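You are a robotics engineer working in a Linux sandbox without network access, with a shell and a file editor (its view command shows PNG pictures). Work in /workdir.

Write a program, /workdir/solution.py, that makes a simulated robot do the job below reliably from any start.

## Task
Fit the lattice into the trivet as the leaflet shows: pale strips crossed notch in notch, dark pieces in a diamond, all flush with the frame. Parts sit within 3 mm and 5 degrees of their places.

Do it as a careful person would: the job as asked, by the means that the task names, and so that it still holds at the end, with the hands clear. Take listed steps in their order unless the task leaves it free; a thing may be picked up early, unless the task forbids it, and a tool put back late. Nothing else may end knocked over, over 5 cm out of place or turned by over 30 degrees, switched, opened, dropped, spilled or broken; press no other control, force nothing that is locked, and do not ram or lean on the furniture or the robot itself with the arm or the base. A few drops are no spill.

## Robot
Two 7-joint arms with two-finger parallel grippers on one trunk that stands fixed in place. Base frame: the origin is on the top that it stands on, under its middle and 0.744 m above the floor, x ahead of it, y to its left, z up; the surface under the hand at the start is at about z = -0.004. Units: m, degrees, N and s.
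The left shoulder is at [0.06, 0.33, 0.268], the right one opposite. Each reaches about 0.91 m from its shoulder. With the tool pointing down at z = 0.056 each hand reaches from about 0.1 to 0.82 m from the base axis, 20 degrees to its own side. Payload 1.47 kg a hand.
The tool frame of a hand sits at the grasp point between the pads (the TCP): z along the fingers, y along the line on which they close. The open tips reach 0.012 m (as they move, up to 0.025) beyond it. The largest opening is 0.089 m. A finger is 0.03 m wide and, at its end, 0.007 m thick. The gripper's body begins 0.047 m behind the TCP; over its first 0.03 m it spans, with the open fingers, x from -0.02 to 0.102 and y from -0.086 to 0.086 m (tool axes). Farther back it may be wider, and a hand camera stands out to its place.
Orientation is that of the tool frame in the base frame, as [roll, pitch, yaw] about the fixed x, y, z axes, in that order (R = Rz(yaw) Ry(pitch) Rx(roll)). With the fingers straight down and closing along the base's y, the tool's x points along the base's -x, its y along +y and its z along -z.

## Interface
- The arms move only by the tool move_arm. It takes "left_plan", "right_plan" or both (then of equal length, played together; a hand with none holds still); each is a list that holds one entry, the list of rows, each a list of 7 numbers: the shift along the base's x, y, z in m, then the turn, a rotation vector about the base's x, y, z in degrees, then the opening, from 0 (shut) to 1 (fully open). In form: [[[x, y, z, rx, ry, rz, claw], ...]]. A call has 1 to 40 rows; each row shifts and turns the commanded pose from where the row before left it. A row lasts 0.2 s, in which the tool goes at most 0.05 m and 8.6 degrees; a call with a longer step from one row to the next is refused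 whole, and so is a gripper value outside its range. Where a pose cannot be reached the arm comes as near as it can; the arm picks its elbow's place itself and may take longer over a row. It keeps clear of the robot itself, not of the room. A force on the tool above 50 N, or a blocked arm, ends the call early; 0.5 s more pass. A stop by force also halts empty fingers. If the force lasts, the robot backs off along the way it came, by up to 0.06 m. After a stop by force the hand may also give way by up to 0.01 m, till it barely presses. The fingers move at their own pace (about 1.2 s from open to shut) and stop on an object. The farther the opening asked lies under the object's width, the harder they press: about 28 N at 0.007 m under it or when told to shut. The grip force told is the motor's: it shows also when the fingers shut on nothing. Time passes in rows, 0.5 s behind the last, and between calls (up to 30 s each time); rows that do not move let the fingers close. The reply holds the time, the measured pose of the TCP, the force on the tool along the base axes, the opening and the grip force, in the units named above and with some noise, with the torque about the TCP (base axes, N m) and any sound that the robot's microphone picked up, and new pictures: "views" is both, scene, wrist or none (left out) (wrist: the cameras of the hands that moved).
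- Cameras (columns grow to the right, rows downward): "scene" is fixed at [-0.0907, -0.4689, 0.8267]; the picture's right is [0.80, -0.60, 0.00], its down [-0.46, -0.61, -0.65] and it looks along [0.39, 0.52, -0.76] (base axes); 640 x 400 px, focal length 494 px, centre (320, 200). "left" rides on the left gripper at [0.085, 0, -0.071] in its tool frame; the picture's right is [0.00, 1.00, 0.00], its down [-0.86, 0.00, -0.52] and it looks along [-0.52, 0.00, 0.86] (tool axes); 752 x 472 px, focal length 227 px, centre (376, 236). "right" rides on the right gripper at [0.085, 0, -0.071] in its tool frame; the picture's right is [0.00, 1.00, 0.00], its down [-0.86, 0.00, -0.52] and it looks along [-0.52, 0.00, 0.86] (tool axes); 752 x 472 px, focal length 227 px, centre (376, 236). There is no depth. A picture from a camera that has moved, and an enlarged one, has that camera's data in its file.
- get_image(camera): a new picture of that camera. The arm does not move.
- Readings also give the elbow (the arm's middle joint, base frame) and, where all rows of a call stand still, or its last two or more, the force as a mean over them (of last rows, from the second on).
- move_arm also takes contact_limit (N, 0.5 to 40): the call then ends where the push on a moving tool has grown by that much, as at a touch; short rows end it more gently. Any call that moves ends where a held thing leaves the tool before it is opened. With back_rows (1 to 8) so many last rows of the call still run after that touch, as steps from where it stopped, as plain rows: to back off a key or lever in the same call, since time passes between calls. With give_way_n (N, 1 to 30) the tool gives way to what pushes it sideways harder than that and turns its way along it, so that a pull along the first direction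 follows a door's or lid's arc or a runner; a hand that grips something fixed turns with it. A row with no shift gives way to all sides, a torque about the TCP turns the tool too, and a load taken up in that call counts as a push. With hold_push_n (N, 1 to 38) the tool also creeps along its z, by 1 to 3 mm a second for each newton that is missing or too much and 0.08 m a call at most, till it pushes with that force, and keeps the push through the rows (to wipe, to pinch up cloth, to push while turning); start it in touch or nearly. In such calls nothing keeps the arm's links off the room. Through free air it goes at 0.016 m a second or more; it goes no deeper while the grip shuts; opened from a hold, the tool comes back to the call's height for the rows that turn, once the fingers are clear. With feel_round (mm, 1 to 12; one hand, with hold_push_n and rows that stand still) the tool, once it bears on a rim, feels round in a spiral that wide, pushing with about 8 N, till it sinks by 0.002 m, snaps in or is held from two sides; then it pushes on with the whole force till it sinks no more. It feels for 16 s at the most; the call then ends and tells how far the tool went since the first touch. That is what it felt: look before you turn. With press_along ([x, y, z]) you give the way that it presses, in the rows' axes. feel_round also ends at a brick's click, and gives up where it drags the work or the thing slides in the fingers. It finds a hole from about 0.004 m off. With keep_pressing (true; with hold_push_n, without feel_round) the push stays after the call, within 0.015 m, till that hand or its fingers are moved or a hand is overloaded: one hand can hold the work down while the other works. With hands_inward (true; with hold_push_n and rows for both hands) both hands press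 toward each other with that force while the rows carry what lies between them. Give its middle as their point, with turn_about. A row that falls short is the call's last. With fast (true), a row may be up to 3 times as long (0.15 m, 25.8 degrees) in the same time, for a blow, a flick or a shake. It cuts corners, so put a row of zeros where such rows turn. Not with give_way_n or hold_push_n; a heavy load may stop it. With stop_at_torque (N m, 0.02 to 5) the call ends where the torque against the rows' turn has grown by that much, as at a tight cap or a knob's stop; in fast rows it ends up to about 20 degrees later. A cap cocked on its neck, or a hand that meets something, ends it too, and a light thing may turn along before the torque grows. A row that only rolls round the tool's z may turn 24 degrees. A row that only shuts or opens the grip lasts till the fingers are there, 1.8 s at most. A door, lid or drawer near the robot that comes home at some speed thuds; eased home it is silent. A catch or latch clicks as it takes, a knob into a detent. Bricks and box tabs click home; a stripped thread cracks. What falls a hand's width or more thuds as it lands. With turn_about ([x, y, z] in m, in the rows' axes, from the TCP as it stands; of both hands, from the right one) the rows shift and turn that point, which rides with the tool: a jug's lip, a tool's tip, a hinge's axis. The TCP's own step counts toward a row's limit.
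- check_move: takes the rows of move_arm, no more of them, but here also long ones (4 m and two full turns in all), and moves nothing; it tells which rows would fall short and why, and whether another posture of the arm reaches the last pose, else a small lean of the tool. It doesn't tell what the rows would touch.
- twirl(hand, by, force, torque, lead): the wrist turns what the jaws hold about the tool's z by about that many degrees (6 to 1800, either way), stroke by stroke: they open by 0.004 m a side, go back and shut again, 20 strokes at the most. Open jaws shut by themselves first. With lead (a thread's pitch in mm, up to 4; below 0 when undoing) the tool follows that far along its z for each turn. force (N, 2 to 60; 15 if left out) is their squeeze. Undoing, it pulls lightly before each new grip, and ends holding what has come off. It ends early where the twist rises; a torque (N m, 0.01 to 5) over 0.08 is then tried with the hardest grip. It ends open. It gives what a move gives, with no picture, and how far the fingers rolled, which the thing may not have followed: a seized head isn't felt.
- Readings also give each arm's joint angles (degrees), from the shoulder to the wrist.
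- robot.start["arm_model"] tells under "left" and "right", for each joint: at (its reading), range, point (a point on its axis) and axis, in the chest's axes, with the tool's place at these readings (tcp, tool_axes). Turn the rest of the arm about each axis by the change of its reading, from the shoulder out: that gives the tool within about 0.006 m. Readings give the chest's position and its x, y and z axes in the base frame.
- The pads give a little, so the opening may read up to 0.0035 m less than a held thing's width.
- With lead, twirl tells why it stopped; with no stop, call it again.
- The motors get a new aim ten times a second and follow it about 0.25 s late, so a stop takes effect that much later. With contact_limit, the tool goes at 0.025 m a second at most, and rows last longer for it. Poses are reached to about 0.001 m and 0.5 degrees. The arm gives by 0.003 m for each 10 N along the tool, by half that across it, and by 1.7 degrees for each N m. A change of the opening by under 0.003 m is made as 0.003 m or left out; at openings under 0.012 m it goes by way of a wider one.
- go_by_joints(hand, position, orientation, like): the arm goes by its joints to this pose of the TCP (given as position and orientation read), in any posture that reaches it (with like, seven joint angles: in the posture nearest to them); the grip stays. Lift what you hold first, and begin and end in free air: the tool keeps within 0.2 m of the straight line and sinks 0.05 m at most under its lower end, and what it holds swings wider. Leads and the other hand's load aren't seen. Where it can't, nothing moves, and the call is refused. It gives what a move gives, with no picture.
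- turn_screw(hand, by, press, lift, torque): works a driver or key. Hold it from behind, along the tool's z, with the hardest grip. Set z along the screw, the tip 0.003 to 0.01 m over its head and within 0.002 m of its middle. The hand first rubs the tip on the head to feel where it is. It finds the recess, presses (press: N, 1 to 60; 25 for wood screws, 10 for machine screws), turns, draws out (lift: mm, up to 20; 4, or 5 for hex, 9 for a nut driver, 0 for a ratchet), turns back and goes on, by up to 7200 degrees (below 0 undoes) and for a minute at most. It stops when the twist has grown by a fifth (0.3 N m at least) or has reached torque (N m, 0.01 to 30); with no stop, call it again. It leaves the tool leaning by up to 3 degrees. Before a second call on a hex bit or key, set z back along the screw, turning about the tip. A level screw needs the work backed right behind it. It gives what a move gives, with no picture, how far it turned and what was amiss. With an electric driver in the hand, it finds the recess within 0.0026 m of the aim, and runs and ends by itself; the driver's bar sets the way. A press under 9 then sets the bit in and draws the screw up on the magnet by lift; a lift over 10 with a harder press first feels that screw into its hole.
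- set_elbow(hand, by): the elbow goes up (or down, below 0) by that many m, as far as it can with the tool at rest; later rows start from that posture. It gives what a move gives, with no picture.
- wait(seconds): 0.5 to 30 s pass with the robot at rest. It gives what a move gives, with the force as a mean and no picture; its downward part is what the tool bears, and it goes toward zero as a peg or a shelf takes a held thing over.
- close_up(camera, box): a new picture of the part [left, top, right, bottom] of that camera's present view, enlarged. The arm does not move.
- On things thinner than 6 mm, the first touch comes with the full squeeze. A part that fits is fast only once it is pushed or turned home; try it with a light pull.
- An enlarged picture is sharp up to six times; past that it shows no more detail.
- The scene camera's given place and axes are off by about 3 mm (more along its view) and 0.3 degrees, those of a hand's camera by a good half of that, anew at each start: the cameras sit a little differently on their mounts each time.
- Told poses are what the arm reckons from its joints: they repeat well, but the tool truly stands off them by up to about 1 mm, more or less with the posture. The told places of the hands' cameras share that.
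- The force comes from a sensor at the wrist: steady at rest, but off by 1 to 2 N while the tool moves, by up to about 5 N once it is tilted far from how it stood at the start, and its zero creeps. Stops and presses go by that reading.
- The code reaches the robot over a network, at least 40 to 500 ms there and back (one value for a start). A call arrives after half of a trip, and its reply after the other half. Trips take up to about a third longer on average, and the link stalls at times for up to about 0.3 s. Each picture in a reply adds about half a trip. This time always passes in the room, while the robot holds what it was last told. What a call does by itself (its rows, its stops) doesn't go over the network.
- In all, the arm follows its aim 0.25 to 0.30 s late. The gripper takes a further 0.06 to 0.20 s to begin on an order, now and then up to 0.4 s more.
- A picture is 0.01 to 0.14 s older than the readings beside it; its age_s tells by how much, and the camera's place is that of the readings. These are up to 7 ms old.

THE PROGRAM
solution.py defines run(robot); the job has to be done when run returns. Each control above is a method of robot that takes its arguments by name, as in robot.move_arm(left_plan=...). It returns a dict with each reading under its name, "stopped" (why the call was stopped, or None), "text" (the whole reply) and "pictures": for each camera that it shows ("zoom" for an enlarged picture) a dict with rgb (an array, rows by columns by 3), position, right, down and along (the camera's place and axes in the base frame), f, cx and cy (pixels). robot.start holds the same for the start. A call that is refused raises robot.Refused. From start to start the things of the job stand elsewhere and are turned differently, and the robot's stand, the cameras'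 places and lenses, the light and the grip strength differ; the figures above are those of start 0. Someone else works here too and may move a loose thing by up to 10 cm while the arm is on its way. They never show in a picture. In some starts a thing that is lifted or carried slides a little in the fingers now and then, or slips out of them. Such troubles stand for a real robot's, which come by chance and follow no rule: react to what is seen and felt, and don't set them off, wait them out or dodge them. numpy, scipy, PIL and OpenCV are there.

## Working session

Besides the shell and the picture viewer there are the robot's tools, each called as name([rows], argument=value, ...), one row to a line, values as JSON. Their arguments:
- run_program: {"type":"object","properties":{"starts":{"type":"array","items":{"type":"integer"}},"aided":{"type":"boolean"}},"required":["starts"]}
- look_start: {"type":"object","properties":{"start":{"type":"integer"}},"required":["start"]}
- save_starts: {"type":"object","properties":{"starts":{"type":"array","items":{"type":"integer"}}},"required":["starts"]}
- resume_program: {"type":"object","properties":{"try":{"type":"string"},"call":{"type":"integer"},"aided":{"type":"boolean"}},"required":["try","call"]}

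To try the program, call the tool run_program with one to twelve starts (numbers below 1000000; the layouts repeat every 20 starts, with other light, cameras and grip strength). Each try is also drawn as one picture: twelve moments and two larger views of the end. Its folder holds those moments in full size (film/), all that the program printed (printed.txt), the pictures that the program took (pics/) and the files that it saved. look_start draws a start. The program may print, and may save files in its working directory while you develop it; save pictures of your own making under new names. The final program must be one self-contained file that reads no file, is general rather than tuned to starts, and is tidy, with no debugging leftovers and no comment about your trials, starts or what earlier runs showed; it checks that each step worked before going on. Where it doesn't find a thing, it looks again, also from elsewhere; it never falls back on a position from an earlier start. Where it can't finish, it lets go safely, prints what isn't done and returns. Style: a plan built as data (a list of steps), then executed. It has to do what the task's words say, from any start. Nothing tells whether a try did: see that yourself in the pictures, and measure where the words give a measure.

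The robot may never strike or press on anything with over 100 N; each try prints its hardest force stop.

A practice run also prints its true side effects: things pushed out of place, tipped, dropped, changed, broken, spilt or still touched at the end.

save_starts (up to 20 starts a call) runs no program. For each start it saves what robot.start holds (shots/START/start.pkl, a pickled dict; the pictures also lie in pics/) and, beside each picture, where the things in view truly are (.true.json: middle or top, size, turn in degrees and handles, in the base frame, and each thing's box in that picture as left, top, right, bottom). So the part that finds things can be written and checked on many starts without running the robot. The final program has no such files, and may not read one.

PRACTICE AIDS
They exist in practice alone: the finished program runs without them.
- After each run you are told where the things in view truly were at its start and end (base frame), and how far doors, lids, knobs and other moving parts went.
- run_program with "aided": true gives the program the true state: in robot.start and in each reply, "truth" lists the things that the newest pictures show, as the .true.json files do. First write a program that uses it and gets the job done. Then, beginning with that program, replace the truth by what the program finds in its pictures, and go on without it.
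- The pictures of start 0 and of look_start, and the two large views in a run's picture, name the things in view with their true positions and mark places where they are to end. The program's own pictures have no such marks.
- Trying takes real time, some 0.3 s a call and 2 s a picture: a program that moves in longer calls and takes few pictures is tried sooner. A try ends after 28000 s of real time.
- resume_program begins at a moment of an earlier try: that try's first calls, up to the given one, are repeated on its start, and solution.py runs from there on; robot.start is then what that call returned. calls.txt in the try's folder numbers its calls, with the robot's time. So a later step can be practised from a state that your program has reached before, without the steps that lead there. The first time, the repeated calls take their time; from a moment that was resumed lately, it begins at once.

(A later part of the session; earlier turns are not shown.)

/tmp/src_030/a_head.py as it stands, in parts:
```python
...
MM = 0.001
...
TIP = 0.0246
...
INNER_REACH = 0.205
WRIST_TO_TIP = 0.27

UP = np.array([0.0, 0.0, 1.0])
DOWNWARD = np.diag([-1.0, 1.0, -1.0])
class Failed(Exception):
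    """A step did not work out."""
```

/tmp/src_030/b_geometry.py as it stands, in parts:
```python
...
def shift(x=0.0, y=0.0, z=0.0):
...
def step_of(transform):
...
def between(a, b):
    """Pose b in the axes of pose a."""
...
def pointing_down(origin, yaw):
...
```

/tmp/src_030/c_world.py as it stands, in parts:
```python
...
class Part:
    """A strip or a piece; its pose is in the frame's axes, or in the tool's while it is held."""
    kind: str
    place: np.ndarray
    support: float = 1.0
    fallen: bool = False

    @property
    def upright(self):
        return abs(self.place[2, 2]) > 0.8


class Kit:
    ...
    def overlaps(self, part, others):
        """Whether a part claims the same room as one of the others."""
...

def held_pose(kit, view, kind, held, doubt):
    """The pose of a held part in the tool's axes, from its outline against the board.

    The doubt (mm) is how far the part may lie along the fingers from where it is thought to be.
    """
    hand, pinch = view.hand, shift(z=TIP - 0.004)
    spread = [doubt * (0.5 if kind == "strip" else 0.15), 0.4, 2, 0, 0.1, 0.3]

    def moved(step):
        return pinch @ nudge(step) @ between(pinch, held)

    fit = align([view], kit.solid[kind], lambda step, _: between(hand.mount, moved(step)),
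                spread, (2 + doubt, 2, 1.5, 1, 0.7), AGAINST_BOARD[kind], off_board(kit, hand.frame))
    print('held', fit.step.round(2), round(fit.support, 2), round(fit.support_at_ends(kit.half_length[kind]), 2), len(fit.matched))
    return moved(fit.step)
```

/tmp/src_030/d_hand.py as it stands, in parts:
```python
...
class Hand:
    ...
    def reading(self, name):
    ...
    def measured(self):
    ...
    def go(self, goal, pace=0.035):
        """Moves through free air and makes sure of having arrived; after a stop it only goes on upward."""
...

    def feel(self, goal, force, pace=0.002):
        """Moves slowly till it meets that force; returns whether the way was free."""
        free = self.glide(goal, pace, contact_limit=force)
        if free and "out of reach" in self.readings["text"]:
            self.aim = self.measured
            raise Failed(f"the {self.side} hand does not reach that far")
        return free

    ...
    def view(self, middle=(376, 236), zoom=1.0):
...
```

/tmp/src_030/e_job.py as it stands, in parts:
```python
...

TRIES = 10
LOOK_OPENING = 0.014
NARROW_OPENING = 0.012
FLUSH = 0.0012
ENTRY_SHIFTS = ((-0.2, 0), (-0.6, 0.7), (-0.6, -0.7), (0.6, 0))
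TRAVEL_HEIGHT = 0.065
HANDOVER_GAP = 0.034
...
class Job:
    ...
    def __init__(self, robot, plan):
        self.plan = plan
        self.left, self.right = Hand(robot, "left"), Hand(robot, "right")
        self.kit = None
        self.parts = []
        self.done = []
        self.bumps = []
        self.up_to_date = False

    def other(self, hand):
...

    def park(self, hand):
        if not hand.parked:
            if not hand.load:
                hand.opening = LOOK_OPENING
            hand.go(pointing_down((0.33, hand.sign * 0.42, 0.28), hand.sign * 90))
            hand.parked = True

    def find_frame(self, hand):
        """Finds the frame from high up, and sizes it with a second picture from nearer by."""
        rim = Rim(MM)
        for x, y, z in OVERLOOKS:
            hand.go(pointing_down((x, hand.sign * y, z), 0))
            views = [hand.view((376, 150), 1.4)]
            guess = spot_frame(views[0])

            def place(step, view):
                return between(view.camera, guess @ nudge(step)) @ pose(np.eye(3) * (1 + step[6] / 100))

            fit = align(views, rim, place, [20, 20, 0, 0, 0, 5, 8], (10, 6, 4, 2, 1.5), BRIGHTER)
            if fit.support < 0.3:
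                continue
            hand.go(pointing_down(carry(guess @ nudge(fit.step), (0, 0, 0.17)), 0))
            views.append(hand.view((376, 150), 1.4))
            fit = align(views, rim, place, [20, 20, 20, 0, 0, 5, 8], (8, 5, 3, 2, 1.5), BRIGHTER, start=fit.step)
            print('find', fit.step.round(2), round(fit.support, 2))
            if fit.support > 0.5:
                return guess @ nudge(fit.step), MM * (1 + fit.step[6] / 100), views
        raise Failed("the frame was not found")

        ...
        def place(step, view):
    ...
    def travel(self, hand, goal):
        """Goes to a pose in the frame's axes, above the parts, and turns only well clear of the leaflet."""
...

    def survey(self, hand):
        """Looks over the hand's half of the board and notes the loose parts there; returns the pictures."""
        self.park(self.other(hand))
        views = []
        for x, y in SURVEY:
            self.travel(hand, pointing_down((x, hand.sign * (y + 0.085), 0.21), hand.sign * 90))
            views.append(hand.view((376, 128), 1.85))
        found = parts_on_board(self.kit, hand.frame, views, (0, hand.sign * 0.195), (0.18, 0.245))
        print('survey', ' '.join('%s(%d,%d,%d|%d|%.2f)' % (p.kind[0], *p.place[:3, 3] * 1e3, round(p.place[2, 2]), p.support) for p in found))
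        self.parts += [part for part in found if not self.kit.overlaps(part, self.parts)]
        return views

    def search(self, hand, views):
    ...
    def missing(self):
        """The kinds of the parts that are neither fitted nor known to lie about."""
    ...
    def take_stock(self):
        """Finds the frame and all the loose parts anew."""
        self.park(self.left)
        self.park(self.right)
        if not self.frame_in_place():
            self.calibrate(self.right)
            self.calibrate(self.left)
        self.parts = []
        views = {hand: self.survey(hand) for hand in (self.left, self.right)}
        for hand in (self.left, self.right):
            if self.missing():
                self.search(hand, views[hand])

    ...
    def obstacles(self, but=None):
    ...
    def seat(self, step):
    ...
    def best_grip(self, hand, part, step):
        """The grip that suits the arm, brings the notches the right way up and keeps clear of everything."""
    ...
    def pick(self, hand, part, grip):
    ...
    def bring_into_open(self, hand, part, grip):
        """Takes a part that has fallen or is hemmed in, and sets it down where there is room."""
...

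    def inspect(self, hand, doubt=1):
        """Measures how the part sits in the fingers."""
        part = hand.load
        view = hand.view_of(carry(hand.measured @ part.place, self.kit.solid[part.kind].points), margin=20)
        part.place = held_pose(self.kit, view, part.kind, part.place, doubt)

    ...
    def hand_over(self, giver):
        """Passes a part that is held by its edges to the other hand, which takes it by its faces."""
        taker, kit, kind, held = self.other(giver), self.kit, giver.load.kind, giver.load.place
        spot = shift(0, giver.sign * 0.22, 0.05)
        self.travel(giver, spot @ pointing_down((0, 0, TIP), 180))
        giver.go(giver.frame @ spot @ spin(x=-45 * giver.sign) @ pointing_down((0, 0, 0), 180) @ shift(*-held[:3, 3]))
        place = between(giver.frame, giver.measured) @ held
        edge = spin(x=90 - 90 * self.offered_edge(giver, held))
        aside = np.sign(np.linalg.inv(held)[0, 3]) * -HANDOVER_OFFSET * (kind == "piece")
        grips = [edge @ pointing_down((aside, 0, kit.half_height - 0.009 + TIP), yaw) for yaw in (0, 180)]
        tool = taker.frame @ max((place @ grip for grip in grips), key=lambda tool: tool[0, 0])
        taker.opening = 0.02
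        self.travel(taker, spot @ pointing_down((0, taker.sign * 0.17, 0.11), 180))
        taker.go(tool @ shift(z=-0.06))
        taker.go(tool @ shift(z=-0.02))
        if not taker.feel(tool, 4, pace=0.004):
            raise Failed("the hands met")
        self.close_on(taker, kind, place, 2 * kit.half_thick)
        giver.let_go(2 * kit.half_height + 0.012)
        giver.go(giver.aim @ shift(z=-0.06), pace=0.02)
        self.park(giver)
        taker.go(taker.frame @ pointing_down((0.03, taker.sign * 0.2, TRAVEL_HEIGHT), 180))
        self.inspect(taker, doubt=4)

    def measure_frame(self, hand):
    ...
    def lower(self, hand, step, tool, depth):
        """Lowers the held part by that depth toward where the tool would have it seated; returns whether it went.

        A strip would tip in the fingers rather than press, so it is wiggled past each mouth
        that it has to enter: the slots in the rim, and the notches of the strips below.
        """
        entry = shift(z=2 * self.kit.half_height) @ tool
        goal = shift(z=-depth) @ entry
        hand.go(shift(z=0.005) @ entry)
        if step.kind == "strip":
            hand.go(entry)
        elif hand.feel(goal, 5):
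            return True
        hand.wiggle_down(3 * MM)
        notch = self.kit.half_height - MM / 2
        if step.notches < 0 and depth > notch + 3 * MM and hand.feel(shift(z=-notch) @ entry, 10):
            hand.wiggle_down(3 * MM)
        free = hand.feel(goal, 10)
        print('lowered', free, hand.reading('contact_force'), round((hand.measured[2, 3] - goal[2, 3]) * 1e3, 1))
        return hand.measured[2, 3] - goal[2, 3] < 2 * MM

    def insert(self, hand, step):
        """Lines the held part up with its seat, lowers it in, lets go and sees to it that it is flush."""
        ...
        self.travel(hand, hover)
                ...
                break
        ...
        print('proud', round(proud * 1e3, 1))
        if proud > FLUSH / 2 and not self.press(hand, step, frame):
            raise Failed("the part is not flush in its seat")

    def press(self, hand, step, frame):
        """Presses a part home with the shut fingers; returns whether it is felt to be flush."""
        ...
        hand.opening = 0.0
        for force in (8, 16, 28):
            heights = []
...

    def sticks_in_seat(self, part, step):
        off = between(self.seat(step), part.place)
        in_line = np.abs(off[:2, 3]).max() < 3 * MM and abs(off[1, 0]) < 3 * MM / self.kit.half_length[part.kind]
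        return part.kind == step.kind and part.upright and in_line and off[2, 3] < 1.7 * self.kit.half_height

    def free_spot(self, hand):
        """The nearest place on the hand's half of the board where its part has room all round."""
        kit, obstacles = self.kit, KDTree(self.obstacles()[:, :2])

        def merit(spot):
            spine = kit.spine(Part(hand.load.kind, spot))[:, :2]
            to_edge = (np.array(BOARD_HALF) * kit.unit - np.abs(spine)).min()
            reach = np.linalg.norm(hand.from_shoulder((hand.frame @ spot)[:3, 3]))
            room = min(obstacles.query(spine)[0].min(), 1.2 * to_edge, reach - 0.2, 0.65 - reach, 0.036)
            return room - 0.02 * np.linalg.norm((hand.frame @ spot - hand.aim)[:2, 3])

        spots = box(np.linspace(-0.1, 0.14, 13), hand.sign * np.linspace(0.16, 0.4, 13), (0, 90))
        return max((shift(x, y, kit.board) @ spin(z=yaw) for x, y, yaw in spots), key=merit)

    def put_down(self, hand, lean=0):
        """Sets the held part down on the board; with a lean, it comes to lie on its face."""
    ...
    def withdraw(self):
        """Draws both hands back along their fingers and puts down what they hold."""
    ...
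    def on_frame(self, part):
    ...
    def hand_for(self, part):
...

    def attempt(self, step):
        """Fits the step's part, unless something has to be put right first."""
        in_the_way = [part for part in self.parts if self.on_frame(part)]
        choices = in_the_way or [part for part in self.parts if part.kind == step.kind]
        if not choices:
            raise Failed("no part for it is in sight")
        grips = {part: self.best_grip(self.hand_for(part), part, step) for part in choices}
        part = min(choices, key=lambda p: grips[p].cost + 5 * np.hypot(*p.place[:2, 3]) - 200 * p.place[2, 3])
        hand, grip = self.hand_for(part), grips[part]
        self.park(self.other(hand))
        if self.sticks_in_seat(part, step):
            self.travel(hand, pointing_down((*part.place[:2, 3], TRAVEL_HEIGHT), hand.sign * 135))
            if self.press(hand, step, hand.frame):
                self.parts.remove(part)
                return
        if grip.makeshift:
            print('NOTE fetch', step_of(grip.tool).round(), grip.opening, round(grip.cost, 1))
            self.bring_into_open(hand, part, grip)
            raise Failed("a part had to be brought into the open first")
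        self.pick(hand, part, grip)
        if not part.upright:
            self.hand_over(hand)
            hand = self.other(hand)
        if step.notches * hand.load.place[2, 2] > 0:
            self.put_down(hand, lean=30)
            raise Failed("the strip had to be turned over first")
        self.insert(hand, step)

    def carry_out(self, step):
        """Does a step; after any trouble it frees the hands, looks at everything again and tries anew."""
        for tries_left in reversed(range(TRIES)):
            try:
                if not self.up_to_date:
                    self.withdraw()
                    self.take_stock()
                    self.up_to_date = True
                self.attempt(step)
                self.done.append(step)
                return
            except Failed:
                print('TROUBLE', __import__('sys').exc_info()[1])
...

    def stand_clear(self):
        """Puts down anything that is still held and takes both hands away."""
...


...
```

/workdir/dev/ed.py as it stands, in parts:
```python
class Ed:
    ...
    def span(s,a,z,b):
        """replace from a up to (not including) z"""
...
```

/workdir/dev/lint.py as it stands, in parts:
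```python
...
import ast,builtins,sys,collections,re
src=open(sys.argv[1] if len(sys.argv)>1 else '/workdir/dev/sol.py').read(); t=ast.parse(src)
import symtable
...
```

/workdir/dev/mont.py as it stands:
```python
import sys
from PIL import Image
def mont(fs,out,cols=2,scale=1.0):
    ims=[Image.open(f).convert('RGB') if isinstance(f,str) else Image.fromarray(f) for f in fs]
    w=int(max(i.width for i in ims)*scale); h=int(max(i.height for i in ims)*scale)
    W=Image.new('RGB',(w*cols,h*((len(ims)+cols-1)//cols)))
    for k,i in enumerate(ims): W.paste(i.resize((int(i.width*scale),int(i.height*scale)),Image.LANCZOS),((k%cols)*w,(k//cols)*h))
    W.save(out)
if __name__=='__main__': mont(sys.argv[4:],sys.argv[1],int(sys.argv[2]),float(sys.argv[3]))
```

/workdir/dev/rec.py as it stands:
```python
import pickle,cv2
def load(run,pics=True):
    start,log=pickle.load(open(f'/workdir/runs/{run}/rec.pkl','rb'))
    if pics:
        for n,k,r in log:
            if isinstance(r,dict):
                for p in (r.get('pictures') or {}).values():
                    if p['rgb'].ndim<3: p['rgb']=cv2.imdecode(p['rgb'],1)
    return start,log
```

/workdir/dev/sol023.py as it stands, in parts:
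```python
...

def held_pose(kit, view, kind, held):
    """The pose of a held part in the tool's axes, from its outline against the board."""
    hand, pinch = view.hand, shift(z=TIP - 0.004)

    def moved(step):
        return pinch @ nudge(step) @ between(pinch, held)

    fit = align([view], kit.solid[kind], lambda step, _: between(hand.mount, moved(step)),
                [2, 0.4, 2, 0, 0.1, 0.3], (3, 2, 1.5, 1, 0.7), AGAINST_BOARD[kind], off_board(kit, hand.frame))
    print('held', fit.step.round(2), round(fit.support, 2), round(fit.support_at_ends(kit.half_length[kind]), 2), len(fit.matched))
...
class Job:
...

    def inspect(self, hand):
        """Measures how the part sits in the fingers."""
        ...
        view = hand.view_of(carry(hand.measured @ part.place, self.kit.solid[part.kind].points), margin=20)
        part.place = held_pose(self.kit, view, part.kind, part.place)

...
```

```bash
cd /workdir && cat > /tmp/edit1.py <<'EOF'
import sys; sys.path.insert(0,'/workdir/dev')
from ed import Ed
a=Ed('a_head.py')
a("WRIST_TO_TIP = 0.27\n","WRIST_TO_TIP = 0.27\nUPRIGHT_POSTURE = [0, -40, -14, 142, -9, 78, -99]\n")
d=Ed('d_hand.py')
d('''    def feel(self, goal, force, pace=0.002):''','''    def untwist(self):
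        """Brings the elbow back over the shoulder if it has drifted round; the tool ends where it was."""
        if abs(self.reading("joint angles")[0]) > 50:
            where = {name: self.reading(name).tolist() for name in ("position", "orientation")}
            with contextlib.suppress(self.robot.Refused):
                self.readings = self.robot.go_by_joints(hand=self.side, like=UPRIGHT_POSTURE, **where)
                self.aim = self.measured

    def feel(self, goal, force, pace=0.002):''')
w=Ed('c_world.py')
w("    fallen: bool = False\n","    fallen: bool = False\n    tried: bool = False\n")
w.span("def held_pose(","    def moved(step):",'''def held_pose(kit, view, kind, held):
    """The pose of a held part in the tool's axes, from its outline against the board."""
    hand, pinch = view.hand, shift(z=TIP - 0.004)
    spread = [0.5 if kind == "strip" else 0.15, 0.4, 2, 0, 0.1, 0.3]

''')
w("(2 + doubt, 2, 1.5, 1, 0.7)","(3, 2, 1.5, 1, 0.7)")
e=Ed('e_job.py')
e("TRIES = 10","TRIES = 14")
e.span("    def park(self, hand):","    def find_frame",'''    def park(self, hand):
        if hand.parked:
            return
        if not hand.load:
            hand.opening = LOOK_OPENING
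        hand.go(pointing_down((0.33, hand.sign * 0.42, 0.28), hand.sign * 90))
        if not hand.load:
            print('parked', hand.side, hand.reading('joint angles'))
            hand.untwist()
        hand.parked = True

''')
e("    def survey(self, hand):","    def survey(self, hand, misjudged):")
e("        self.parts += [part for part in found if not self.kit.overlaps(part, self.parts)]\n",
  "        self.parts += [part for part in found\n                       if not self.on_frame(part) and not self.kit.overlaps(part, self.parts + misjudged)]\n")
e('''        """Finds the frame and all the loose parts anew."""''','''        """Finds the frame and all the loose parts anew; one that could not be gripped is taken to have fallen."""''')
e('''        self.parts = []
        views = {hand: self.survey(hand) for hand in (self.left, self.right)}''','''        misjudged = [part for part in self.parts if part.tried and not part.fallen]
        self.parts = []
        views = {hand: self.survey(hand, misjudged) for hand in (self.left, self.right)}''')
e("    def inspect(self, hand, doubt=1):","    def inspect(self, hand):")
e("part.kind, part.place, doubt)","part.kind, part.place)")
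e("        self.inspect(taker, doubt=4)\n","")
e("        return hand.measured[2, 3] - goal[2, 3] < 2 * MM\n","        return hand.measured[2, 3] - goal[2, 3] < (2 if step.kind == \"strip\" else 1) * MM\n")
e('''        if proud > FLUSH / 2 and not self.press(hand, step, frame):''','''        forces = PRESS_FORCES if step.kind == "strip" else PRESS_FORCES[:1]
        if proud > FLUSH / 2 and not self.press(hand, step, frame, forces):''')
e("    def press(self, hand, step, frame):","    def press(self, hand, step, frame, forces):")
e("        for force in (8, 16, 28):","        for force in forces:")
e("FLUSH = 0.0012\n","FLUSH = 0.0012\nPRESS_FORCES = (8, 16, 28)\n")
e.span("    def sticks_in_seat(","    def free_spot",'''    def sticks_in_seat(self, part, step):
        off, half_length = between(self.seat(step), part.place), self.kit.half_length[part.kind]
        in_line = abs(off[0, 3]) < 0.16 * half_length and abs(off[1, 3]) + abs(off[1, 0]) * half_length < 5 * MM
        return part.kind == step.kind and part.upright and in_line and part.place[2, 3] < 0.7 * self.kit.half_height

    def settles_in_seat(self, step):
        """Presses on a seat in which a part sticks or may be hidden; returns whether one is then flush there."""
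        stuck = [part for part in self.parts if self.sticks_in_seat(part, step)]
        if not stuck and step.kind not in self.missing():
            return False
        hand = self.hand_for(Part(step.kind, self.seat(step)))
        self.park(self.other(hand))
        self.travel(hand, pointing_down((*self.seat(step)[:2, 3], TRAVEL_HEIGHT), hand.sign * 135))
        flush = self.press(hand, step, hand.frame, PRESS_FORCES)
        if flush:
            self.parts = [part for part in self.parts if part not in stuck]
        return flush

''')
e('''            room = min(obstacles.query(spine)[0].min(), 1.2 * to_edge, reach - 0.2, 0.65 - reach, 0.036)
            return room - 0.02 * np.linalg.norm((hand.frame @ spot - hand.aim)[:2, 3])
''','''            room = min(obstacles.query(spine)[0].min(), 1.2 * to_edge, reach - 0.24, 0.65 - reach, 0.036)
            strain = max(hand.strain(hand.frame @ spot @ pointing_down((0, 0, 0), yaw)) for yaw in (0, 180))
            return room - min(strain, 15) * MM - 0.02 * np.linalg.norm((hand.frame @ spot - hand.aim)[:2, 3])
''')
e.span("    def attempt(self, step):","    def stand_clear",'''    def attempt(self, step):
        """Fits the step's part, or else puts right what stands in the way of that; returns whether it is fitted."""
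        if self.settles_in_seat(step):
            return True
        in_the_way = [part for part in self.parts if self.on_frame(part)]
        choices = in_the_way or [part for part in self.parts if part.kind == step.kind]
        if not choices:
            raise Failed("no part for it is in sight")
        grips = {part: self.best_grip(self.hand_for(part), part, step) for part in choices}
        part = min(choices, key=lambda p: grips[p].cost + 5 * np.hypot(*p.place[:2, 3]) - 200 * p.place[2, 3])
        hand, grip = self.hand_for(part), grips[part]
        part.tried = True
        self.park(self.other(hand))
        if grip.makeshift:
            print('NOTE fetch', step_of(grip.tool).round(), round(grip.opening, 4), round(grip.cost, 1))
            self.bring_into_open(hand, part, grip)
            return False
        self.pick(hand, part, grip)
        if not part.upright:
            print('NOTE handover')
            self.hand_over(hand)
            self.put_down(self.other(hand))
            return False
        if step.notches * part.place[2, 2] < 0:
            print('NOTE turn over')
            self.put_down(hand, lean=30)
            return False
        self.insert(hand, step)
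        return True

    def carry_out(self, step):
        """Does a step; unless it works at once, the hands are freed and everything is looked at again."""
        trouble = Failed("its part could not be made ready")
        for _ in range(TRIES):
            try:
                if not self.up_to_date:
                    self.withdraw()
                    self.take_stock()
                self.up_to_date = self.attempt(step)
            except Failed as failure:
                print('TROUBLE', failure)
                trouble, self.up_to_date = failure, False
            if self.up_to_date:
                self.done.append(step)
                return
        raise trouble

''')
EOF
python3 /tmp/edit1.py && python3 dev/build.py dev/x_slip.py && python3 dev/lint.py
cat > /tmp/j.py <<'EOF'
import sys; sys.path.insert(0,'/workdir/dev')
import pickle,glob,numpy as np
for d in sorted(glob.glob('/workdir/runs/030_*'))+sorted(glob.glob('/workdir/runs/023_*'))[:6]:
    try: start,log=pickle.load(open(d+'/rec.pkl','rb'))
    except Exception as ex: print(d,ex); continue
    out={'left':[],'right':[]}
    for n,kw,r in log:
        for s,sg in (('left',1),('right',-1)):
            if s+'_plan' in kw and isinstance(r,dict) and np.linalg.norm(np.array(r[s+'_position'])-[.33,sg*.42,.28])<.003: out[s].append(round(r[s+'_joint angles'][0]))
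    print(d[-11:],out['left'][:14],out['right'][:14])
EOF
python3 /tmp/j.py
```

```text
030_start40 [0, 21, 18, 20, 16, 18, 1, 4, 8, 11, 13, 15, 9, 12] [23, 36, 39, 42, 44, 47, 36, 38, 42, 44, 47, 62, 65, 66]
030_start41 [9, 23, 16, 14, 17, 15, 18, 16, 10, 9, -2, -3, -4, -4] [25, 38, 44, 50, 55, 61, 34, 41, 55, 70, 51, 70]
030_start42 [-8, 15, 10, 10, -17, -12, -13, -12, -14, -16, -17, -18, -20, -17] [25, 37, 36, 36, 15, 15, 15, 15, 15, 16, 16, 16, 16, 16]
030_start43 [14, 29, 13, 14, -3, -2, -16, -13, -13, -16, -15, -25, -26, -29] [23, 44, 41, 40, 38, 19, 17, -32, -34, -36, -24, -25, 18, 15]
030_start44 [29, 40, 29, 29, 15, 15, 7, 11, 11, 10, 11, 26, 12, -16] [20, 46, 44, 43, 41, 20, 19, 11, 10, 14, 11, 8, 8, 7]
030_start45 [29, 39, 31, 32, 19, 19, 14, 17, 18, 16, 16, 6, 6, 7] [25, 53, 56, 59, 63, 42, 45, 9, 11, 1, -116, -110, -93, -96]
030_start47 [-7, 16, 7, 5, -10, -13, -12, -16, -14, -18, -19, -22, -22, -25] [39, 46, 46, 46, 46, 46, 45, 46, 46, 46, 46, 45, 45]
030_start48 [3, 18, 6, 2, 1, -4, -6, -11, -15, -22, -122, -125, -127, -130] [39, 59, 62, 63, 65, 67, 68, 70, 71, 73, 74, 76, 78, 79]
023_start22 [13, 13, 18, 19, 23, 29, 38] [39, 50, 51, 35, 13, 14, 14, 14]
023_start27 [-8, 11] [38, 41, 32]
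023_start28 [1, 12] [0, 17, 7]
023_start29 [8, 12] [38, 54, 57]
023_start30 [9, 12, 19] [39, 56, 82, 81]
023_start31 [-13, -5, 26] [25, 42, 8]
```

run_program(starts=[42,44,45,47,48])

```text
start 42: the program ran to its end; ended at 1225 s after 690 calls; force stops 0; side effects: none; picture: runs/031_start42/film.png
truly, at the start (base frame, m): notched strip middle [0.39, 0.16, 0.017], turned 2.0 degrees; notched strip middle [0.344, 0.253, 0.018], turned 2.0 degrees; notched strip middle [0.27, 0.121, 0.016], turned 4.0 degrees; notched strip middle [0.343, 0.284, 0.018], turned 2.0 degrees; notched strip middle [0.345, 0.221, 0.018], turned 2.0 degrees; notched strip middle [0.342, 0.316, 0.018], turned 2.0 degrees; pointed piece middle [0.388, -0.135, 0.016], turned -179.0 degrees; pointed piece middle [0.452, -0.203, 0.016], turned -12.0 degrees; pointed piece middle [0.494, -0.323, 0.016], turned 162.0 degrees; pointed piece middle [0.347, -0.345, 0.016], turned 171.0 degrees; pointed piece middle [0.368, -0.199, 0.016], turned -81.0 degrees; pointed piece middle [0.487, 0.002, 0.016], turned -79.0 degrees; pointed piece middle [0.412, -0.36, 0.016], turned 119.0 degrees; pointed piece middle [0.489, -0.253, 0.016], turned 179.0 degrees; lattice trivet leaflet middle [0.642, 0.007, 0.128], turned -88.0 degrees; lattice frame middle [0.353, -0.003, 0.018], turned -88.0 degrees
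truly, at the end (base frame, m): notched strip middle [0.4, -0.002, 0.02], turned -88.0 degrees; notched strip middle [0.345, 0.254, 0.018], turned 2.0 degrees; notched strip middle [0.354, -0.004, 0.02], turned -88.0 degrees; notched strip middle [0.343, 0.284, 0.018], turned 2.0 degrees; notched strip middle [0.344, 0.229, 0.019], turned 2.0 degrees; notched strip middle [0.342, 0.316, 0.018], turned 2.0 degrees; pointed piece middle [0.388, -0.135, 0.016], turned -179.0 degrees; pointed piece middle [0.452, -0.203, 0.016], turned -12.0 degrees; pointed piece middle [0.494, -0.324, 0.016], turned 162.0 degrees; pointed piece middle [0.348, -0.345, 0.016], turned 171.0 degrees; pointed piece middle [0.368, -0.199, 0.016], turned -81.0 degrees; pointed piece middle [0.487, 0.002, 0.016], turned -79.0 degrees; pointed piece middle [0.412, -0.36, 0.016], turned 119.0 degrees; pointed piece middle [0.489, -0.253, 0.016], turned 179.0 degrees

start 44: the program ran to its end; ended at 1727 s after 1041 calls; force stops 0; side effects: none; picture: runs/031_start44/film.png
truly, at the start (base frame, m): notched strip middle [0.355, 0.236, 0.019], turned 6.0 degrees; notched strip middle [0.344, 0.337, 0.019], turned 6.0 degrees; notched strip middle [0.351, 0.27, 0.019], turned 6.0 degrees; notched strip middle [0.34, 0.371, 0.019], turned 6.0 degrees; notched strip middle [0.348, 0.304, 0.019], turned 6.0 degrees; notched strip middle [0.336, 0.405, 0.019], turned 6.0 degrees; pointed piece middle [0.492, -0.124, 0.01], turned 55.0 degrees; pointed piece middle [0.314, -0.156, 0.015], turned -5.0 degrees; pointed piece middle [0.472, -0.312, 0.017], turned 22.0 degrees; pointed piece middle [0.535, -0.256, 0.017], turned -125.0 degrees; pointed piece middle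 [0.528, -0.14, 0.01], turned 38.0 degrees; pointed piece middle [0.455, -0.162, 0.019], turned 6.0 degrees; pointed piece middle [0.384, -0.331, 0.017], turned -70.0 degrees; pointed piece middle [0.444, -0.249, 0.019], turned 7.0 degrees; lattice frame middle [0.374, 0.062, 0.02], turned -84.0 degrees; blue jig board middle [0.374, 0.062, 0.007], turned -84.0 degrees
truly, at the end (base frame, m):

start 45: the program ran to its end; ended at 1776 s after 988 calls; force stops 0; side effects: none; picture: runs/031_start45/film.png
truly, at the start (base frame, m): notched strip middle [0.334, 0.275, 0.015], turned 3.0 degrees; notched strip middle [0.329, 0.374, 0.015], turned 3.0 degrees; notched strip middle [0.366, 0.245, 0.013], turned -177.0 degrees; notched strip middle [0.328, 0.406, 0.015], turned 3.0 degrees; notched strip middle [0.331, 0.341, 0.015], turned 3.0 degrees; notched strip middle [0.326, 0.439, 0.015], turned 3.0 degrees; pointed piece middle [0.307, -0.078, 0.015], turned 3.0 degrees; pointed piece middle [0.309, -0.119, 0.015], turned 3.0 degrees; pointed piece middle [0.31, -0.159, 0.015], turned 3.0 degrees; pointed piece middle [0.303, -0.232, 0.013], turned 144.0 degrees; pointed piece middle [0.403, -0.036, 0.013], turned 167.0 degrees; pointed piece middle [0.32, -0.023, 0.013], turned -178.0 degrees; pointed piece middle [0.324, -0.281, 0.013], turned 9.0 degrees; pointed piece middle [0.472, -0.242, 0.013], turned 66.0 degrees; lattice frame middle [0.342, 0.107, 0.015], turned -87.0 degrees; lattice trivet leaflet middle [0.624, 0.123, 0.124], turned -87.0 degrees
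truly, at the end (base frame, m): notched strip middle [0.294, 0.105, 0.018], turned -87.0 degrees; notched strip middle [0.344, 0.059, 0.018], turned 3.0 degrees; notched strip middle [0.39, 0.109, 0.018], turned 93.0 degrees; notched strip middle [0.342, 0.107, 0.018], turned 3.0 degrees; notched strip middle [0.342, 0.107, 0.018], turned -87.0 degrees; notched strip middle [0.34, 0.155, 0.018], turned 3.0 degrees; pointed piece middle [0.271, 0.08, 0.018], turned 138.0 degrees; pointed piece middle [0.363, 0.18, 0.018], turned 138.0 degrees; pointed piece middle [0.315, 0.178, 0.018], turned 48.0 degrees; pointed piece middle [0.268, 0.128, 0.018], turned -132.0 degrees; pointed piece middle [0.413, 0.135, 0.018], turned -42.0 degrees; pointed piece middle [0.369, 0.036, 0.018], turned -132.0 degrees; pointed piece middle [0.321, 0.034, 0.018], turned -42.0 degrees; pointed piece middle [0.415, 0.087, 0.018], turned 48.0 degrees; veneer press platen middle [0.458, -0.799, 0.184], slid to 0.0 (shut 0.0, open 0.05); lattice frame middle [0.342, 0.107, 0.015], turned -87.0 degrees
truly, parts that move: veneer press platen slides from 0 (shut) to 50 (open) mm: 0 at the start, 0 to 0 on the way, 0 at the end

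start 47: the program ran to its end; ended at 1965 s after 1011 calls; force stops 0; side effects: none; picture: runs/031_start47/film.png
truly, at the start (base frame, m): notched strip middle [0.37, 0.086, 0.019], turned -2.0 degrees; notched strip middle [0.374, 0.185, 0.019], turned -2.0 degrees; notched strip middle [0.371, 0.119, 0.019], turned -2.0 degrees; notched strip middle [0.376, 0.218, 0.019], turned -2.0 degrees; notched strip middle [0.373, 0.152, 0.019], turned -2.0 degrees; notched strip middle [0.377, 0.25, 0.019], turned -2.0 degrees; pointed piece middle [0.364, -0.235, 0.017], turned -130.0 degrees; pointed piece middle [0.31, -0.304, 0.019], turned -2.0 degrees; pointed piece middle [0.448, -0.319, 0.017], turned -17.0 degrees; pointed piece middle [0.476, -0.385, 0.017], turned 140.0 degrees; pointed piece middle [0.465, -0.235, 0.017], turned 137.0 degrees; pointed piece middle [0.281, -0.228, 0.017], turned 93.0 degrees; pointed piece middle [0.297, -0.428, 0.017], turned -5.0 degrees; pointed piece middle [0.364, -0.342, 0.017], turned -31.0 degrees; lattice trivet leaflet middle [0.648, -0.099, 0.128], turned -93.0 degrees; lattice frame middle [0.363, -0.082, 0.019], turned -92.0 degrees
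truly, at the end (base frame, m): notched strip middle [0.315, -0.08, 0.022], turned 87.0 degrees; notched strip middle [0.361, -0.13, 0.022], turned -3.0 degrees; notched strip middle [0.412, -0.084, 0.022], turned -93.0 degrees; notched strip middle [0.363, -0.082, 0.022], turned -3.0 degrees; notched strip middle [0.363, -0.082, 0.022], turned -92.0 degrees; notched strip middle [0.365, -0.034, 0.022], turned -3.0 degrees; pointed piece middle [0.436, -0.062, 0.022], turned 132.0 degrees; pointed piece middle [0.39, -0.011, 0.022], turned 133.0 degrees; pointed piece middle [0.342, -0.009, 0.022], turned 42.0 degrees; pointed piece middle [0.434, -0.11, 0.022], turned -138.0 degrees; pointed piece middle [0.384, -0.156, 0.022], turned -137.0 degrees; pointed piece middle [0.336, -0.154, 0.022], turned -48.0 degrees; pointed piece middle [0.29, -0.103, 0.022], turned -47.0 degrees; pointed piece middle [0.292, -0.055, 0.022], turned 42.0 degrees; lattice frame middle [0.363, -0.082, 0.019], turned -93.0 degrees; blue jig board middle [0.363, -0.082, 0.007], turned -92.0 degrees

start 48: the program ran to its end; ended at 1670 s after 962 calls; force stops 0; side effects: none; picture: runs/031_start48/film.png
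truly, at the start (base frame, m): notched strip middle [0.466, 0.1, 0.021], turned -175.0 degrees; notched strip middle [0.406, 0.235, 0.023], turned -7.0 degrees; notched strip middle [0.398, 0.169, 0.023], turned -7.0 degrees; notched strip middle [0.41, 0.267, 0.023], turned -7.0 degrees; notched strip middle [0.402, 0.202, 0.023], turned -7.0 degrees; notched strip middle [0.414, 0.3, 0.023], turned -7.0 degrees; pointed piece middle [0.287, -0.164, 0.021], turned 147.0 degrees; pointed piece middle [0.303, -0.248, 0.023], turned -7.0 degrees; pointed piece middle [0.358, -0.374, 0.021], turned 143.0 degrees; pointed piece middle [0.29, -0.386, 0.021], turned -28.0 degrees; pointed piece middle [0.469, -0.204, 0.021], turned -50.0 degrees; pointed piece middle [0.401, -0.178, 0.021], turned -146.0 degrees; pointed piece middle [0.468, -0.371, 0.021], turned 2.0 degrees; pointed piece middle [0.41, -0.386, 0.021], turned 103.0 degrees; lattice frame middle [0.374, -0.031, 0.024], turned -97.0 degrees; blue jig board middle [0.374, -0.031, 0.012], turned -97.0 degrees
truly, at the end (base frame, m):
```

```bash
cd /workdir && python3 dev/sum.py 031 | grep -v "TROUBLE injected\|pick touched -\?0\.\|NOTE injected" | cut -c1-130
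```

```text
## 031_start42 steps 3 presses 0 last [690] parked left [  4.3 -40.9 -17.2 141.6 -11.3  78.3 -96.4]
    lower strip 3 | [147] pick touched 4.8
    lower strip 3 | [147] TROUBLE the fingers met something on the way down
    lower strip 3 | [185] NOTE fallen strip [  0. 232. -12.] [-87.  -0.   0.] 2.54
    lower strip 3 | [185] NOTE fetch [ -0.   0.  22. 180.  -0.   0.] 0.0289 109.1
    lower strip 3 | [188] pick touched 3.7
    lower strip 3 | [188] TROUBLE the fingers met something on the way down
    lower strip 3 | [225] pick touched 4.3
    lower strip 3 | [225] TROUBLE the fingers met something on the way down
    lower strip 3 | [263] NOTE fallen strip [  0. 232. -12.] [-87.  -0.   0.] 2.56
    lower strip 3 | [263] NOTE fetch [  38.    0.   23. -180.    0.   -0.] 0.0289 107.7
    lower strip 3 | [266] pick touched 3.7
    lower strip 3 | [266] TROUBLE the fingers met something on the way down
    lower strip 3 | [303] pick touched 4.3
    lower strip 3 | [303] TROUBLE the fingers met something on the way down
    lower strip 3 | [341] NOTE fallen strip [  0. 232. -12.] [-88.  -0.   0.] 2.56
    lower strip 3 | [341] NOTE fetch [-38.   0.  22. 180.  -0.   0.] 0.0288 112.7
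    lower strip 3 | [344] pick touched 4.3
    lower strip 3 | [344] TROUBLE the fingers met something on the way down
    lower strip 3 | [382] NOTE fallen strip [  1. 258. -12.] [-171.    0. -180.] 1.71
    lower strip 3 | [389] pick touched 4.2
    lower strip 3 | [389] TROUBLE the fingers met something on the way down
    lower strip 3 | [427] NOTE fallen strip [  0. 232. -12.] [  87.    0. -180.] 2.52
    lower strip 3 | [427] NOTE fallen strip [  1. 258. -12.] [171.  -0.   0.] 1.71
    lower strip 3 | [427] NOTE fetch [ -0.   0.  22.   0. 180.  -0.] 0.0239 122.5
    lower strip 3 | [430] pick touched 4.2
    lower strip 3 | [430] TROUBLE the fingers met something on the way down
    lower strip 3 | [468] NOTE fallen strip [  1. 258. -12.] [-171.    0.  180.] 1.72
    lower strip 3 | [468] NOTE fetch [ -77.    0.   22. -180.    0.   -0.] 0.0236 117.3
    lower strip 3 | [475] pick touched 4.2
    lower strip 3 | [475] TROUBLE the fingers met something on the way down
    lower strip 3 | [513] NOTE fallen strip [  0. 232. -12.] [  87.    0. -180.] 2.54
    lower strip 3 | [513] NOTE fallen strip [  2. 257. -12.] [171.  -0.   0.] 1.72
    lower strip 3 | [513] NOTE fetch [  13.    0.   22.    0. -180.    0.] 0.0239 126.7
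    lower strip 3 | [516] pick touched 4.4
    lower strip 3 | [516] TROUBLE the fingers met something on the way down
    lower strip 3 | [554] NOTE fallen strip [  1. 258. -12.] [171.  -0.   0.] 1.71
    lower strip 3 | [561] pick touched 4.7
    lower strip 3 | [561] TROUBLE the fingers met something on the way down
    lower strip 3 | [599] NOTE fallen strip [  0. 232. -12.] [  87.    0. -180.] 2.55
    lower strip 3 | [599] NOTE fallen strip [  1. 257. -12.] [-171.    0. -180.] 1.69
    lower strip 3 | [599] NOTE fetch [ 13.   0.  22.   0. 180.  -0.] 0.0239 128.6
    lower strip 3 | [602] pick touched 4.7
    lower strip 3 | [602] TROUBLE the fingers met something on the way down
    lower strip 3 | [640] NOTE fallen strip [  1. 258. -11.] [171.  -0.   0.] 1.7
    lower strip 3 | [647] pick touched 4.6
    lower strip 3 | [647] TROUBLE the fingers met something on the way down
    lower strip 3 | [685] NOTE fallen strip [  0. 232. -12.] [  87.    0. -180.] 2.55
    lower strip 3 | [685] NOTE fetch [  77.    0.   22.    0. -180.    0.] 0.0289 110.1
    lower strip 3 | [688] pick touched 3.9
    lower strip 3 | [688] TROUBLE the fingers met something on the way down
## 031_start44 steps 14 presses 8 last [1041] parked left [ 17.3 -44.6 -26.2 141.6 -18.4  80.4 -88.6]
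    lower strip 1 | [104] NOTE fallen strip [13. 66. -3.] [ 98.   7. -45.] 2.03
    lower strip 1 | [104] NOTE fetch [  14.    0.   18. -180.    0.   -0.] 0.0308 38.8
    lower strip 3 | [199] NOTE handover
    right piece 1 | [507] NOTE handover
    right piece 2 | [584] NOTE handover
    right piece 3 | [664] NOTE handover
    right piece 3 | [759] NOTE fallen piece [-22. -13.  -5.] [-95. -33.  91.] 2.32
    right piece 3 | [759] NOTE fetch [  21.   -0.   34.    0. -180.   -0.] 0.0306 45.3
    right piece 3 | [809] NOTE handover
    right piece 4 | [886] NOTE handover
    right piece 4 | [981] NOTE fallen piece [-38.  73.  11.] [-180.   -0.  -65.] 0.88
    right piece 4 | [981] NOTE fetch [ -0.   0.  26. 180.  -0.  -0.] 0.0163 18.1
## 031_start45 steps 14 presses 8 last [988] parked left [  2.1 -40.4 -15.7 141.5 -10.2  78.1 -97.5]
    lower strip 2 | [127] NOTE fallen strip [10. 88.  3.] [-90.   0. -48.] 2.21
    lower strip 2 | [127] NOTE fetch [ -80.    0.   19. -180.    0.    0.] 0.0294 43.0
    lower strip 3 | [201] NOTE handover
    left piece 2 | [448] NOTE fallen piece [20. 62. -3.] [ 96. -30. -92.] 2.05
    left piece 2 | [448] NOTE fetch [  24.    0.   29. -180.    0.    0.] 0.0299 44.0
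    left piece 3 | [523] NOTE blocked
    left piece 3 | [529] NOTE blocked
    left piece 3 | [535] NOTE blocked
    left piece 3 | [541] NOTE blocked
    left piece 3 | [542] TROUBLE the part does not go into its seat
    right piece 3 | [703] NOTE handover
    right piece 4 | [779] NOTE handover
    right piece 4 | [866] NOTE fetch [  0.   0.  22. 180.  -0.  -0.] 0.0294 38.2
    right piece 4 | [920] NOTE handover
## 031_start47 steps 14 presses 8 last [1011] parked left [  -9.6  -39.3   -6.8  142.1   -4.5   77.  -103.9]
    lower strip 1 | [98] TROUBLE the part is no longer where it was
    lower strip 1 | [136] NOTE fallen strip [  3. 157.  -4.] [-0.  0. -5.] 1.61
    lower strip 3 | [179] NOTE fetch [  -0.    0.   25. -180.    0.   -0.] 0.0161 18.2
    lower strip 3 | [268] NOTE fallen strip [ 20. 119.   2.] [ 99. -13. -91.] 2.1
    lower strip 3 | [268] NOTE fetch [ -13.   -0.   17. -180.    0.   -0.] 0.03 39.1
    lower strip 3 | [273] STOPPED stopped in row 7 (left hand): the held thing left the tool
    lower strip 3 | [273] TROUBLE the part slipped out of the fingers
    lower strip 3 | [311] NOTE fallen strip [ 20. 122.   0.] [-96.  13.  88.] 2.08
    lower strip 3 | [311] NOTE fetch [  13.   -0.   17.    0. -180.    0.] 0.0299 39.1
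    lower strip 3 | [361] NOTE handover
    upper strip 1 | [436] STOPPED stopped in row 3 (left hand): the held thing left the tool
    upper strip 1 | [436] TROUBLE the part slipped out of the fingers
    left piece 2 | [564] TROUBLE the part slipped out of the fingers
    left piece 2 | [565] STOPPED stopped in row 1 (right hand): the held thing left the tool
    left piece 3 | [697] NOTE fallen piece [-62. -66.  -4.] [ 92.  29. 179.] 1.81
    left piece 3 | [697] NOTE fetch [ -20.    0.   32.   -0. -180.    0.] 0.0296 45.4
    right piece 3 | [867] NOTE handover
    right piece 4 | [944] NOTE handover
## 031_start48 steps 14 presses 8 last [962] parked left [ -25.2  -39.1    5.1  141.9    3.4   77.1 -111.8]
    lower strip 1 | [105] NOTE fallen strip [ 77. 140. -15.] [179.   0.  12.] 0.88
    lower strip 2 | [126] NOTE fetch [ 13.   0.  21.   0. 180.  -0.] 0.0294 38.8
    lower strip 3 | [207] NOTE handover
    left piece 2 | [495] NOTE fallen piece [  65. -134.  -12.] [-107.  -21.   24.] 1.92
    left piece 2 | [495] NOTE fallen piece [  63. -111.   13.] [  1.  -0. 175.] 0.44
    left piece 2 | [496] NOTE fetch [  -0.    0.   25.    0. -180.   -0.] 0.0162 18.2
    right piece 3 | [674] NOTE fetch [   0.  -12.   22. -127. -127.    0.] 0.0673 43.3
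    right piece 3 | [729] NOTE handover
    right piece 4 | [803] pick touched 7.8
    right piece 4 | [803] TROUBLE the fingers met something on the way down
    right piece 4 | [841] NOTE fallen piece [  67. -135.  -11.] [-92. -15.  24.] 1.63
    right piece 4 | [842] NOTE fetch [-12.   0.  19. 180.  -0.  -0.] 0.0246 95.0
    right piece 4 | [892] NOTE handover
```

```bash
cd /workdir && sed -n 1,75p runs/031_start42/out.txt | cut -c1-220 | grep -v "parked\|cal \|find\|rise"; cat dev/pics.py
```

```text
[0] ===== lower strip 1
[43] survey s(0,224,-12|1|1.05) s(1,256,-12|-1|1.01) s(1,319,-12|-1|1.01) s(43,161,-12|1|1.02) s(0,287,-12|-1|1.00) s(-78,126,-12|1|0.75) p(134,0,-12|1|1.05)
[56] survey p(133,1,-12|1|1.05) p(-17,-340,-12|1|1.05) p(46,-358,-12|1|1.05) p(30,-132,-12|1|1.05) p(8,-195,-12|1|1.05) p(127,-253,-12|1|0.99) p(92,-202,-12|1|0.93) p(129,-324,-12|1|0.88)
[59] sight [-0.5  0.3  0.  -0.   0.3 -0. ] 1.0 cost 0.1
[62] grip 0.0056 [0.3 0.4 0. ]
[64] held [-0.37 -0.03 -0.22  0.   -0.01 -0.02] 1.0 0.6 102
[65] NOTE injected slip at row 0 of 14
[66] TROUBLE injected slip
[70] frame [-0.14  0.01  0.05 -0.04 -0.04 -0.02] 1.0
[82] survey s(44,161,-12|1|1.02) s(1,287,-12|-1|1.00) s(1,256,-12|-1|1.01) s(0,232,-11|0|1.04) s(1,319,-12|-1|1.00) s(-78,126,-12|1|0.75) p(134,0,-12|1|1.05)
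[95] survey p(134,1,-12|1|1.05) p(-17,-340,-12|1|1.05) p(8,-195,-12|1|1.05) p(46,-358,-12|1|1.05) p(30,-132,-12|1|1.05) p(127,-253,-12|1|1.00) p(92,-202,-12|1|0.97) p(129,-324,-12|1|0.88)
[98] sight [-0.7 -0.2  0.  -0.   0.1 -0. ] 1.0 cost 1.1
[101] grip 0.0056 [0.3 0.2 0. ]
[103] held [-0.39 -0.07 -0.17  0.   -0.   -0.12] 1.0 0.85 129
[108] level -0.4
[111] frame [-0.18 -0.22 -0.01 -0.06 -0.07  0.  ] 0.93
[115] lowered True [-0.6  0.9  2.6] -0.0
[117] proud -0.0
[117] ===== lower strip 2
[120] sight [-0.5  0.6 -0.   0.   0.1  0.1] 0.75 cost 6.2
[123] grip 0.0056 [0.1 2.5 0. ]
[125] held [-0.57 -0.04 -0.49  0.    0.   -0.07] 1.0 0.6 64
[130] level 1.4
[133] frame [-0.23 -0.43 -0.05 -0.07 -0.06  0.01] 0.92
[137] lowered True [-0.9  0.2  3.1] 0.2
[139] proud 0.2
[139] ===== lower strip 3
[145] sight [-0.1  0.2  0.3  0.3 -0.  -0.1] 0.96 cost 109.6
[147] pick touched 4.8
[147] TROUBLE the fingers met something on the way down
[151] frame [ 0.05 -0.62 -0.07 -0.06 -0.05  0.03] 0.94
[163] survey s(1,256,-12|-1|1.01) s(1,319,-12|-1|1.00) s(1,287,-12|-1|1.00) s(0,232,-11|0|1.04) p(134,0,-12|1|1.05)
[176] survey p(134,1,-12|1|1.05) p(-17,-340,-12|1|1.05) p(8,-195,-12|1|1.05) p(46,-358,-12|1|1.05) p(30,-132,-12|1|1.05) p(127,-253,-12|1|0.99) p(92,-202,-12|1|0.93) p(129,-324,-12|1|0.88)
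[185] fallen strip [np.float64(1.47), np.float64(0.37), np.float64(0.0), np.float64(0.0)]
[185] NOTE fallen strip [  0. 232. -12.] [-87.  -0.   0.] 2.54
[185] NOTE fetch [ -0.   0.  22. 180.  -0.   0.] 0.0289 109.1
[188] pick touched 3.7
[188] TROUBLE the fingers met something on the way down
[192] frame [ 0.04 -0.43 -0.11 -0.07 -0.05  0.  ] 0.92
[204] survey s(1,287,-12|-1|1.01) s(1,255,-12|-1|1.01) s(1,319,-12|-1|1.00) s(0,232,-11|0|1.03) p(134,0,-12|1|1.05)
[217] survey p(134,1,-12|1|1.05) p(-17,-340,-12|1|1.05) p(46,-358,-12|1|1.05) p(8,-195,-12|1|1.05) p(30,-132,-12|1|1.05) p(127,-253,-12|1|0.99) p(92,-202,-12|1|0.93) p(129,-324,-12|1|0.88)
[223] sight [-0.2 -0.3  0.3  0.3  0.   0.1] 1.01 cost 115.7
[225] pick touched 4.3
[225] TROUBLE the fingers met something on the way down
[229] frame [ 0.27 -0.29 -0.15 -0.07 -0.07  0.04] 0.92
[241] survey s(0,287,-12|-1|1.00) s(1,256,-12|-1|1.00) s(1,319,-12|-1|1.00) s(0,232,-11|0|1.03) p(134,0,-12|1|1.05)
[254] survey p(-17,-340,-12|1|1.05) p(133,1,-12|1|1.05) p(8,-195,-12|1|1.05) p(46,-358,-12|1|1.05) p(30,-132,-12|1|1.05) p(127,-253,-12|1|0.99) p(92,-202,-12|1|0.98) p(129,-324,-12|1|0.88)
[263] fallen strip [np.float64(1.62), np.float64(0.0), np.float64(0.57), np.float64(0.0)]
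[263] NOTE fallen strip [  0. 232. -12.] [-87.  -0.   0.] 2.56
[263] NOTE fetch [  38.    0.   23. -180.    0.   -0.] 0.0289 107.7
[266] pick touched 3.7
[266] TROUBLE the fingers met something on the way down
import sys; sys.path.insert(0,'/workdir/dev')
from rec import load
from mont import mont
s,log=load(sys.argv[1])
ims=[]
for c in map(int,sys.argv[4:]):
    while not (isinstance(log[c-1][2],dict) and log[c-1][2].get('pictures')): c+=1
    print(c); ims.append(list(log[c-1][2]['pictures'].values())[0]['rgb'])
mont(ims,'/tmp/m.png',int(sys.argv[2]),float(sys.argv[3]))
```

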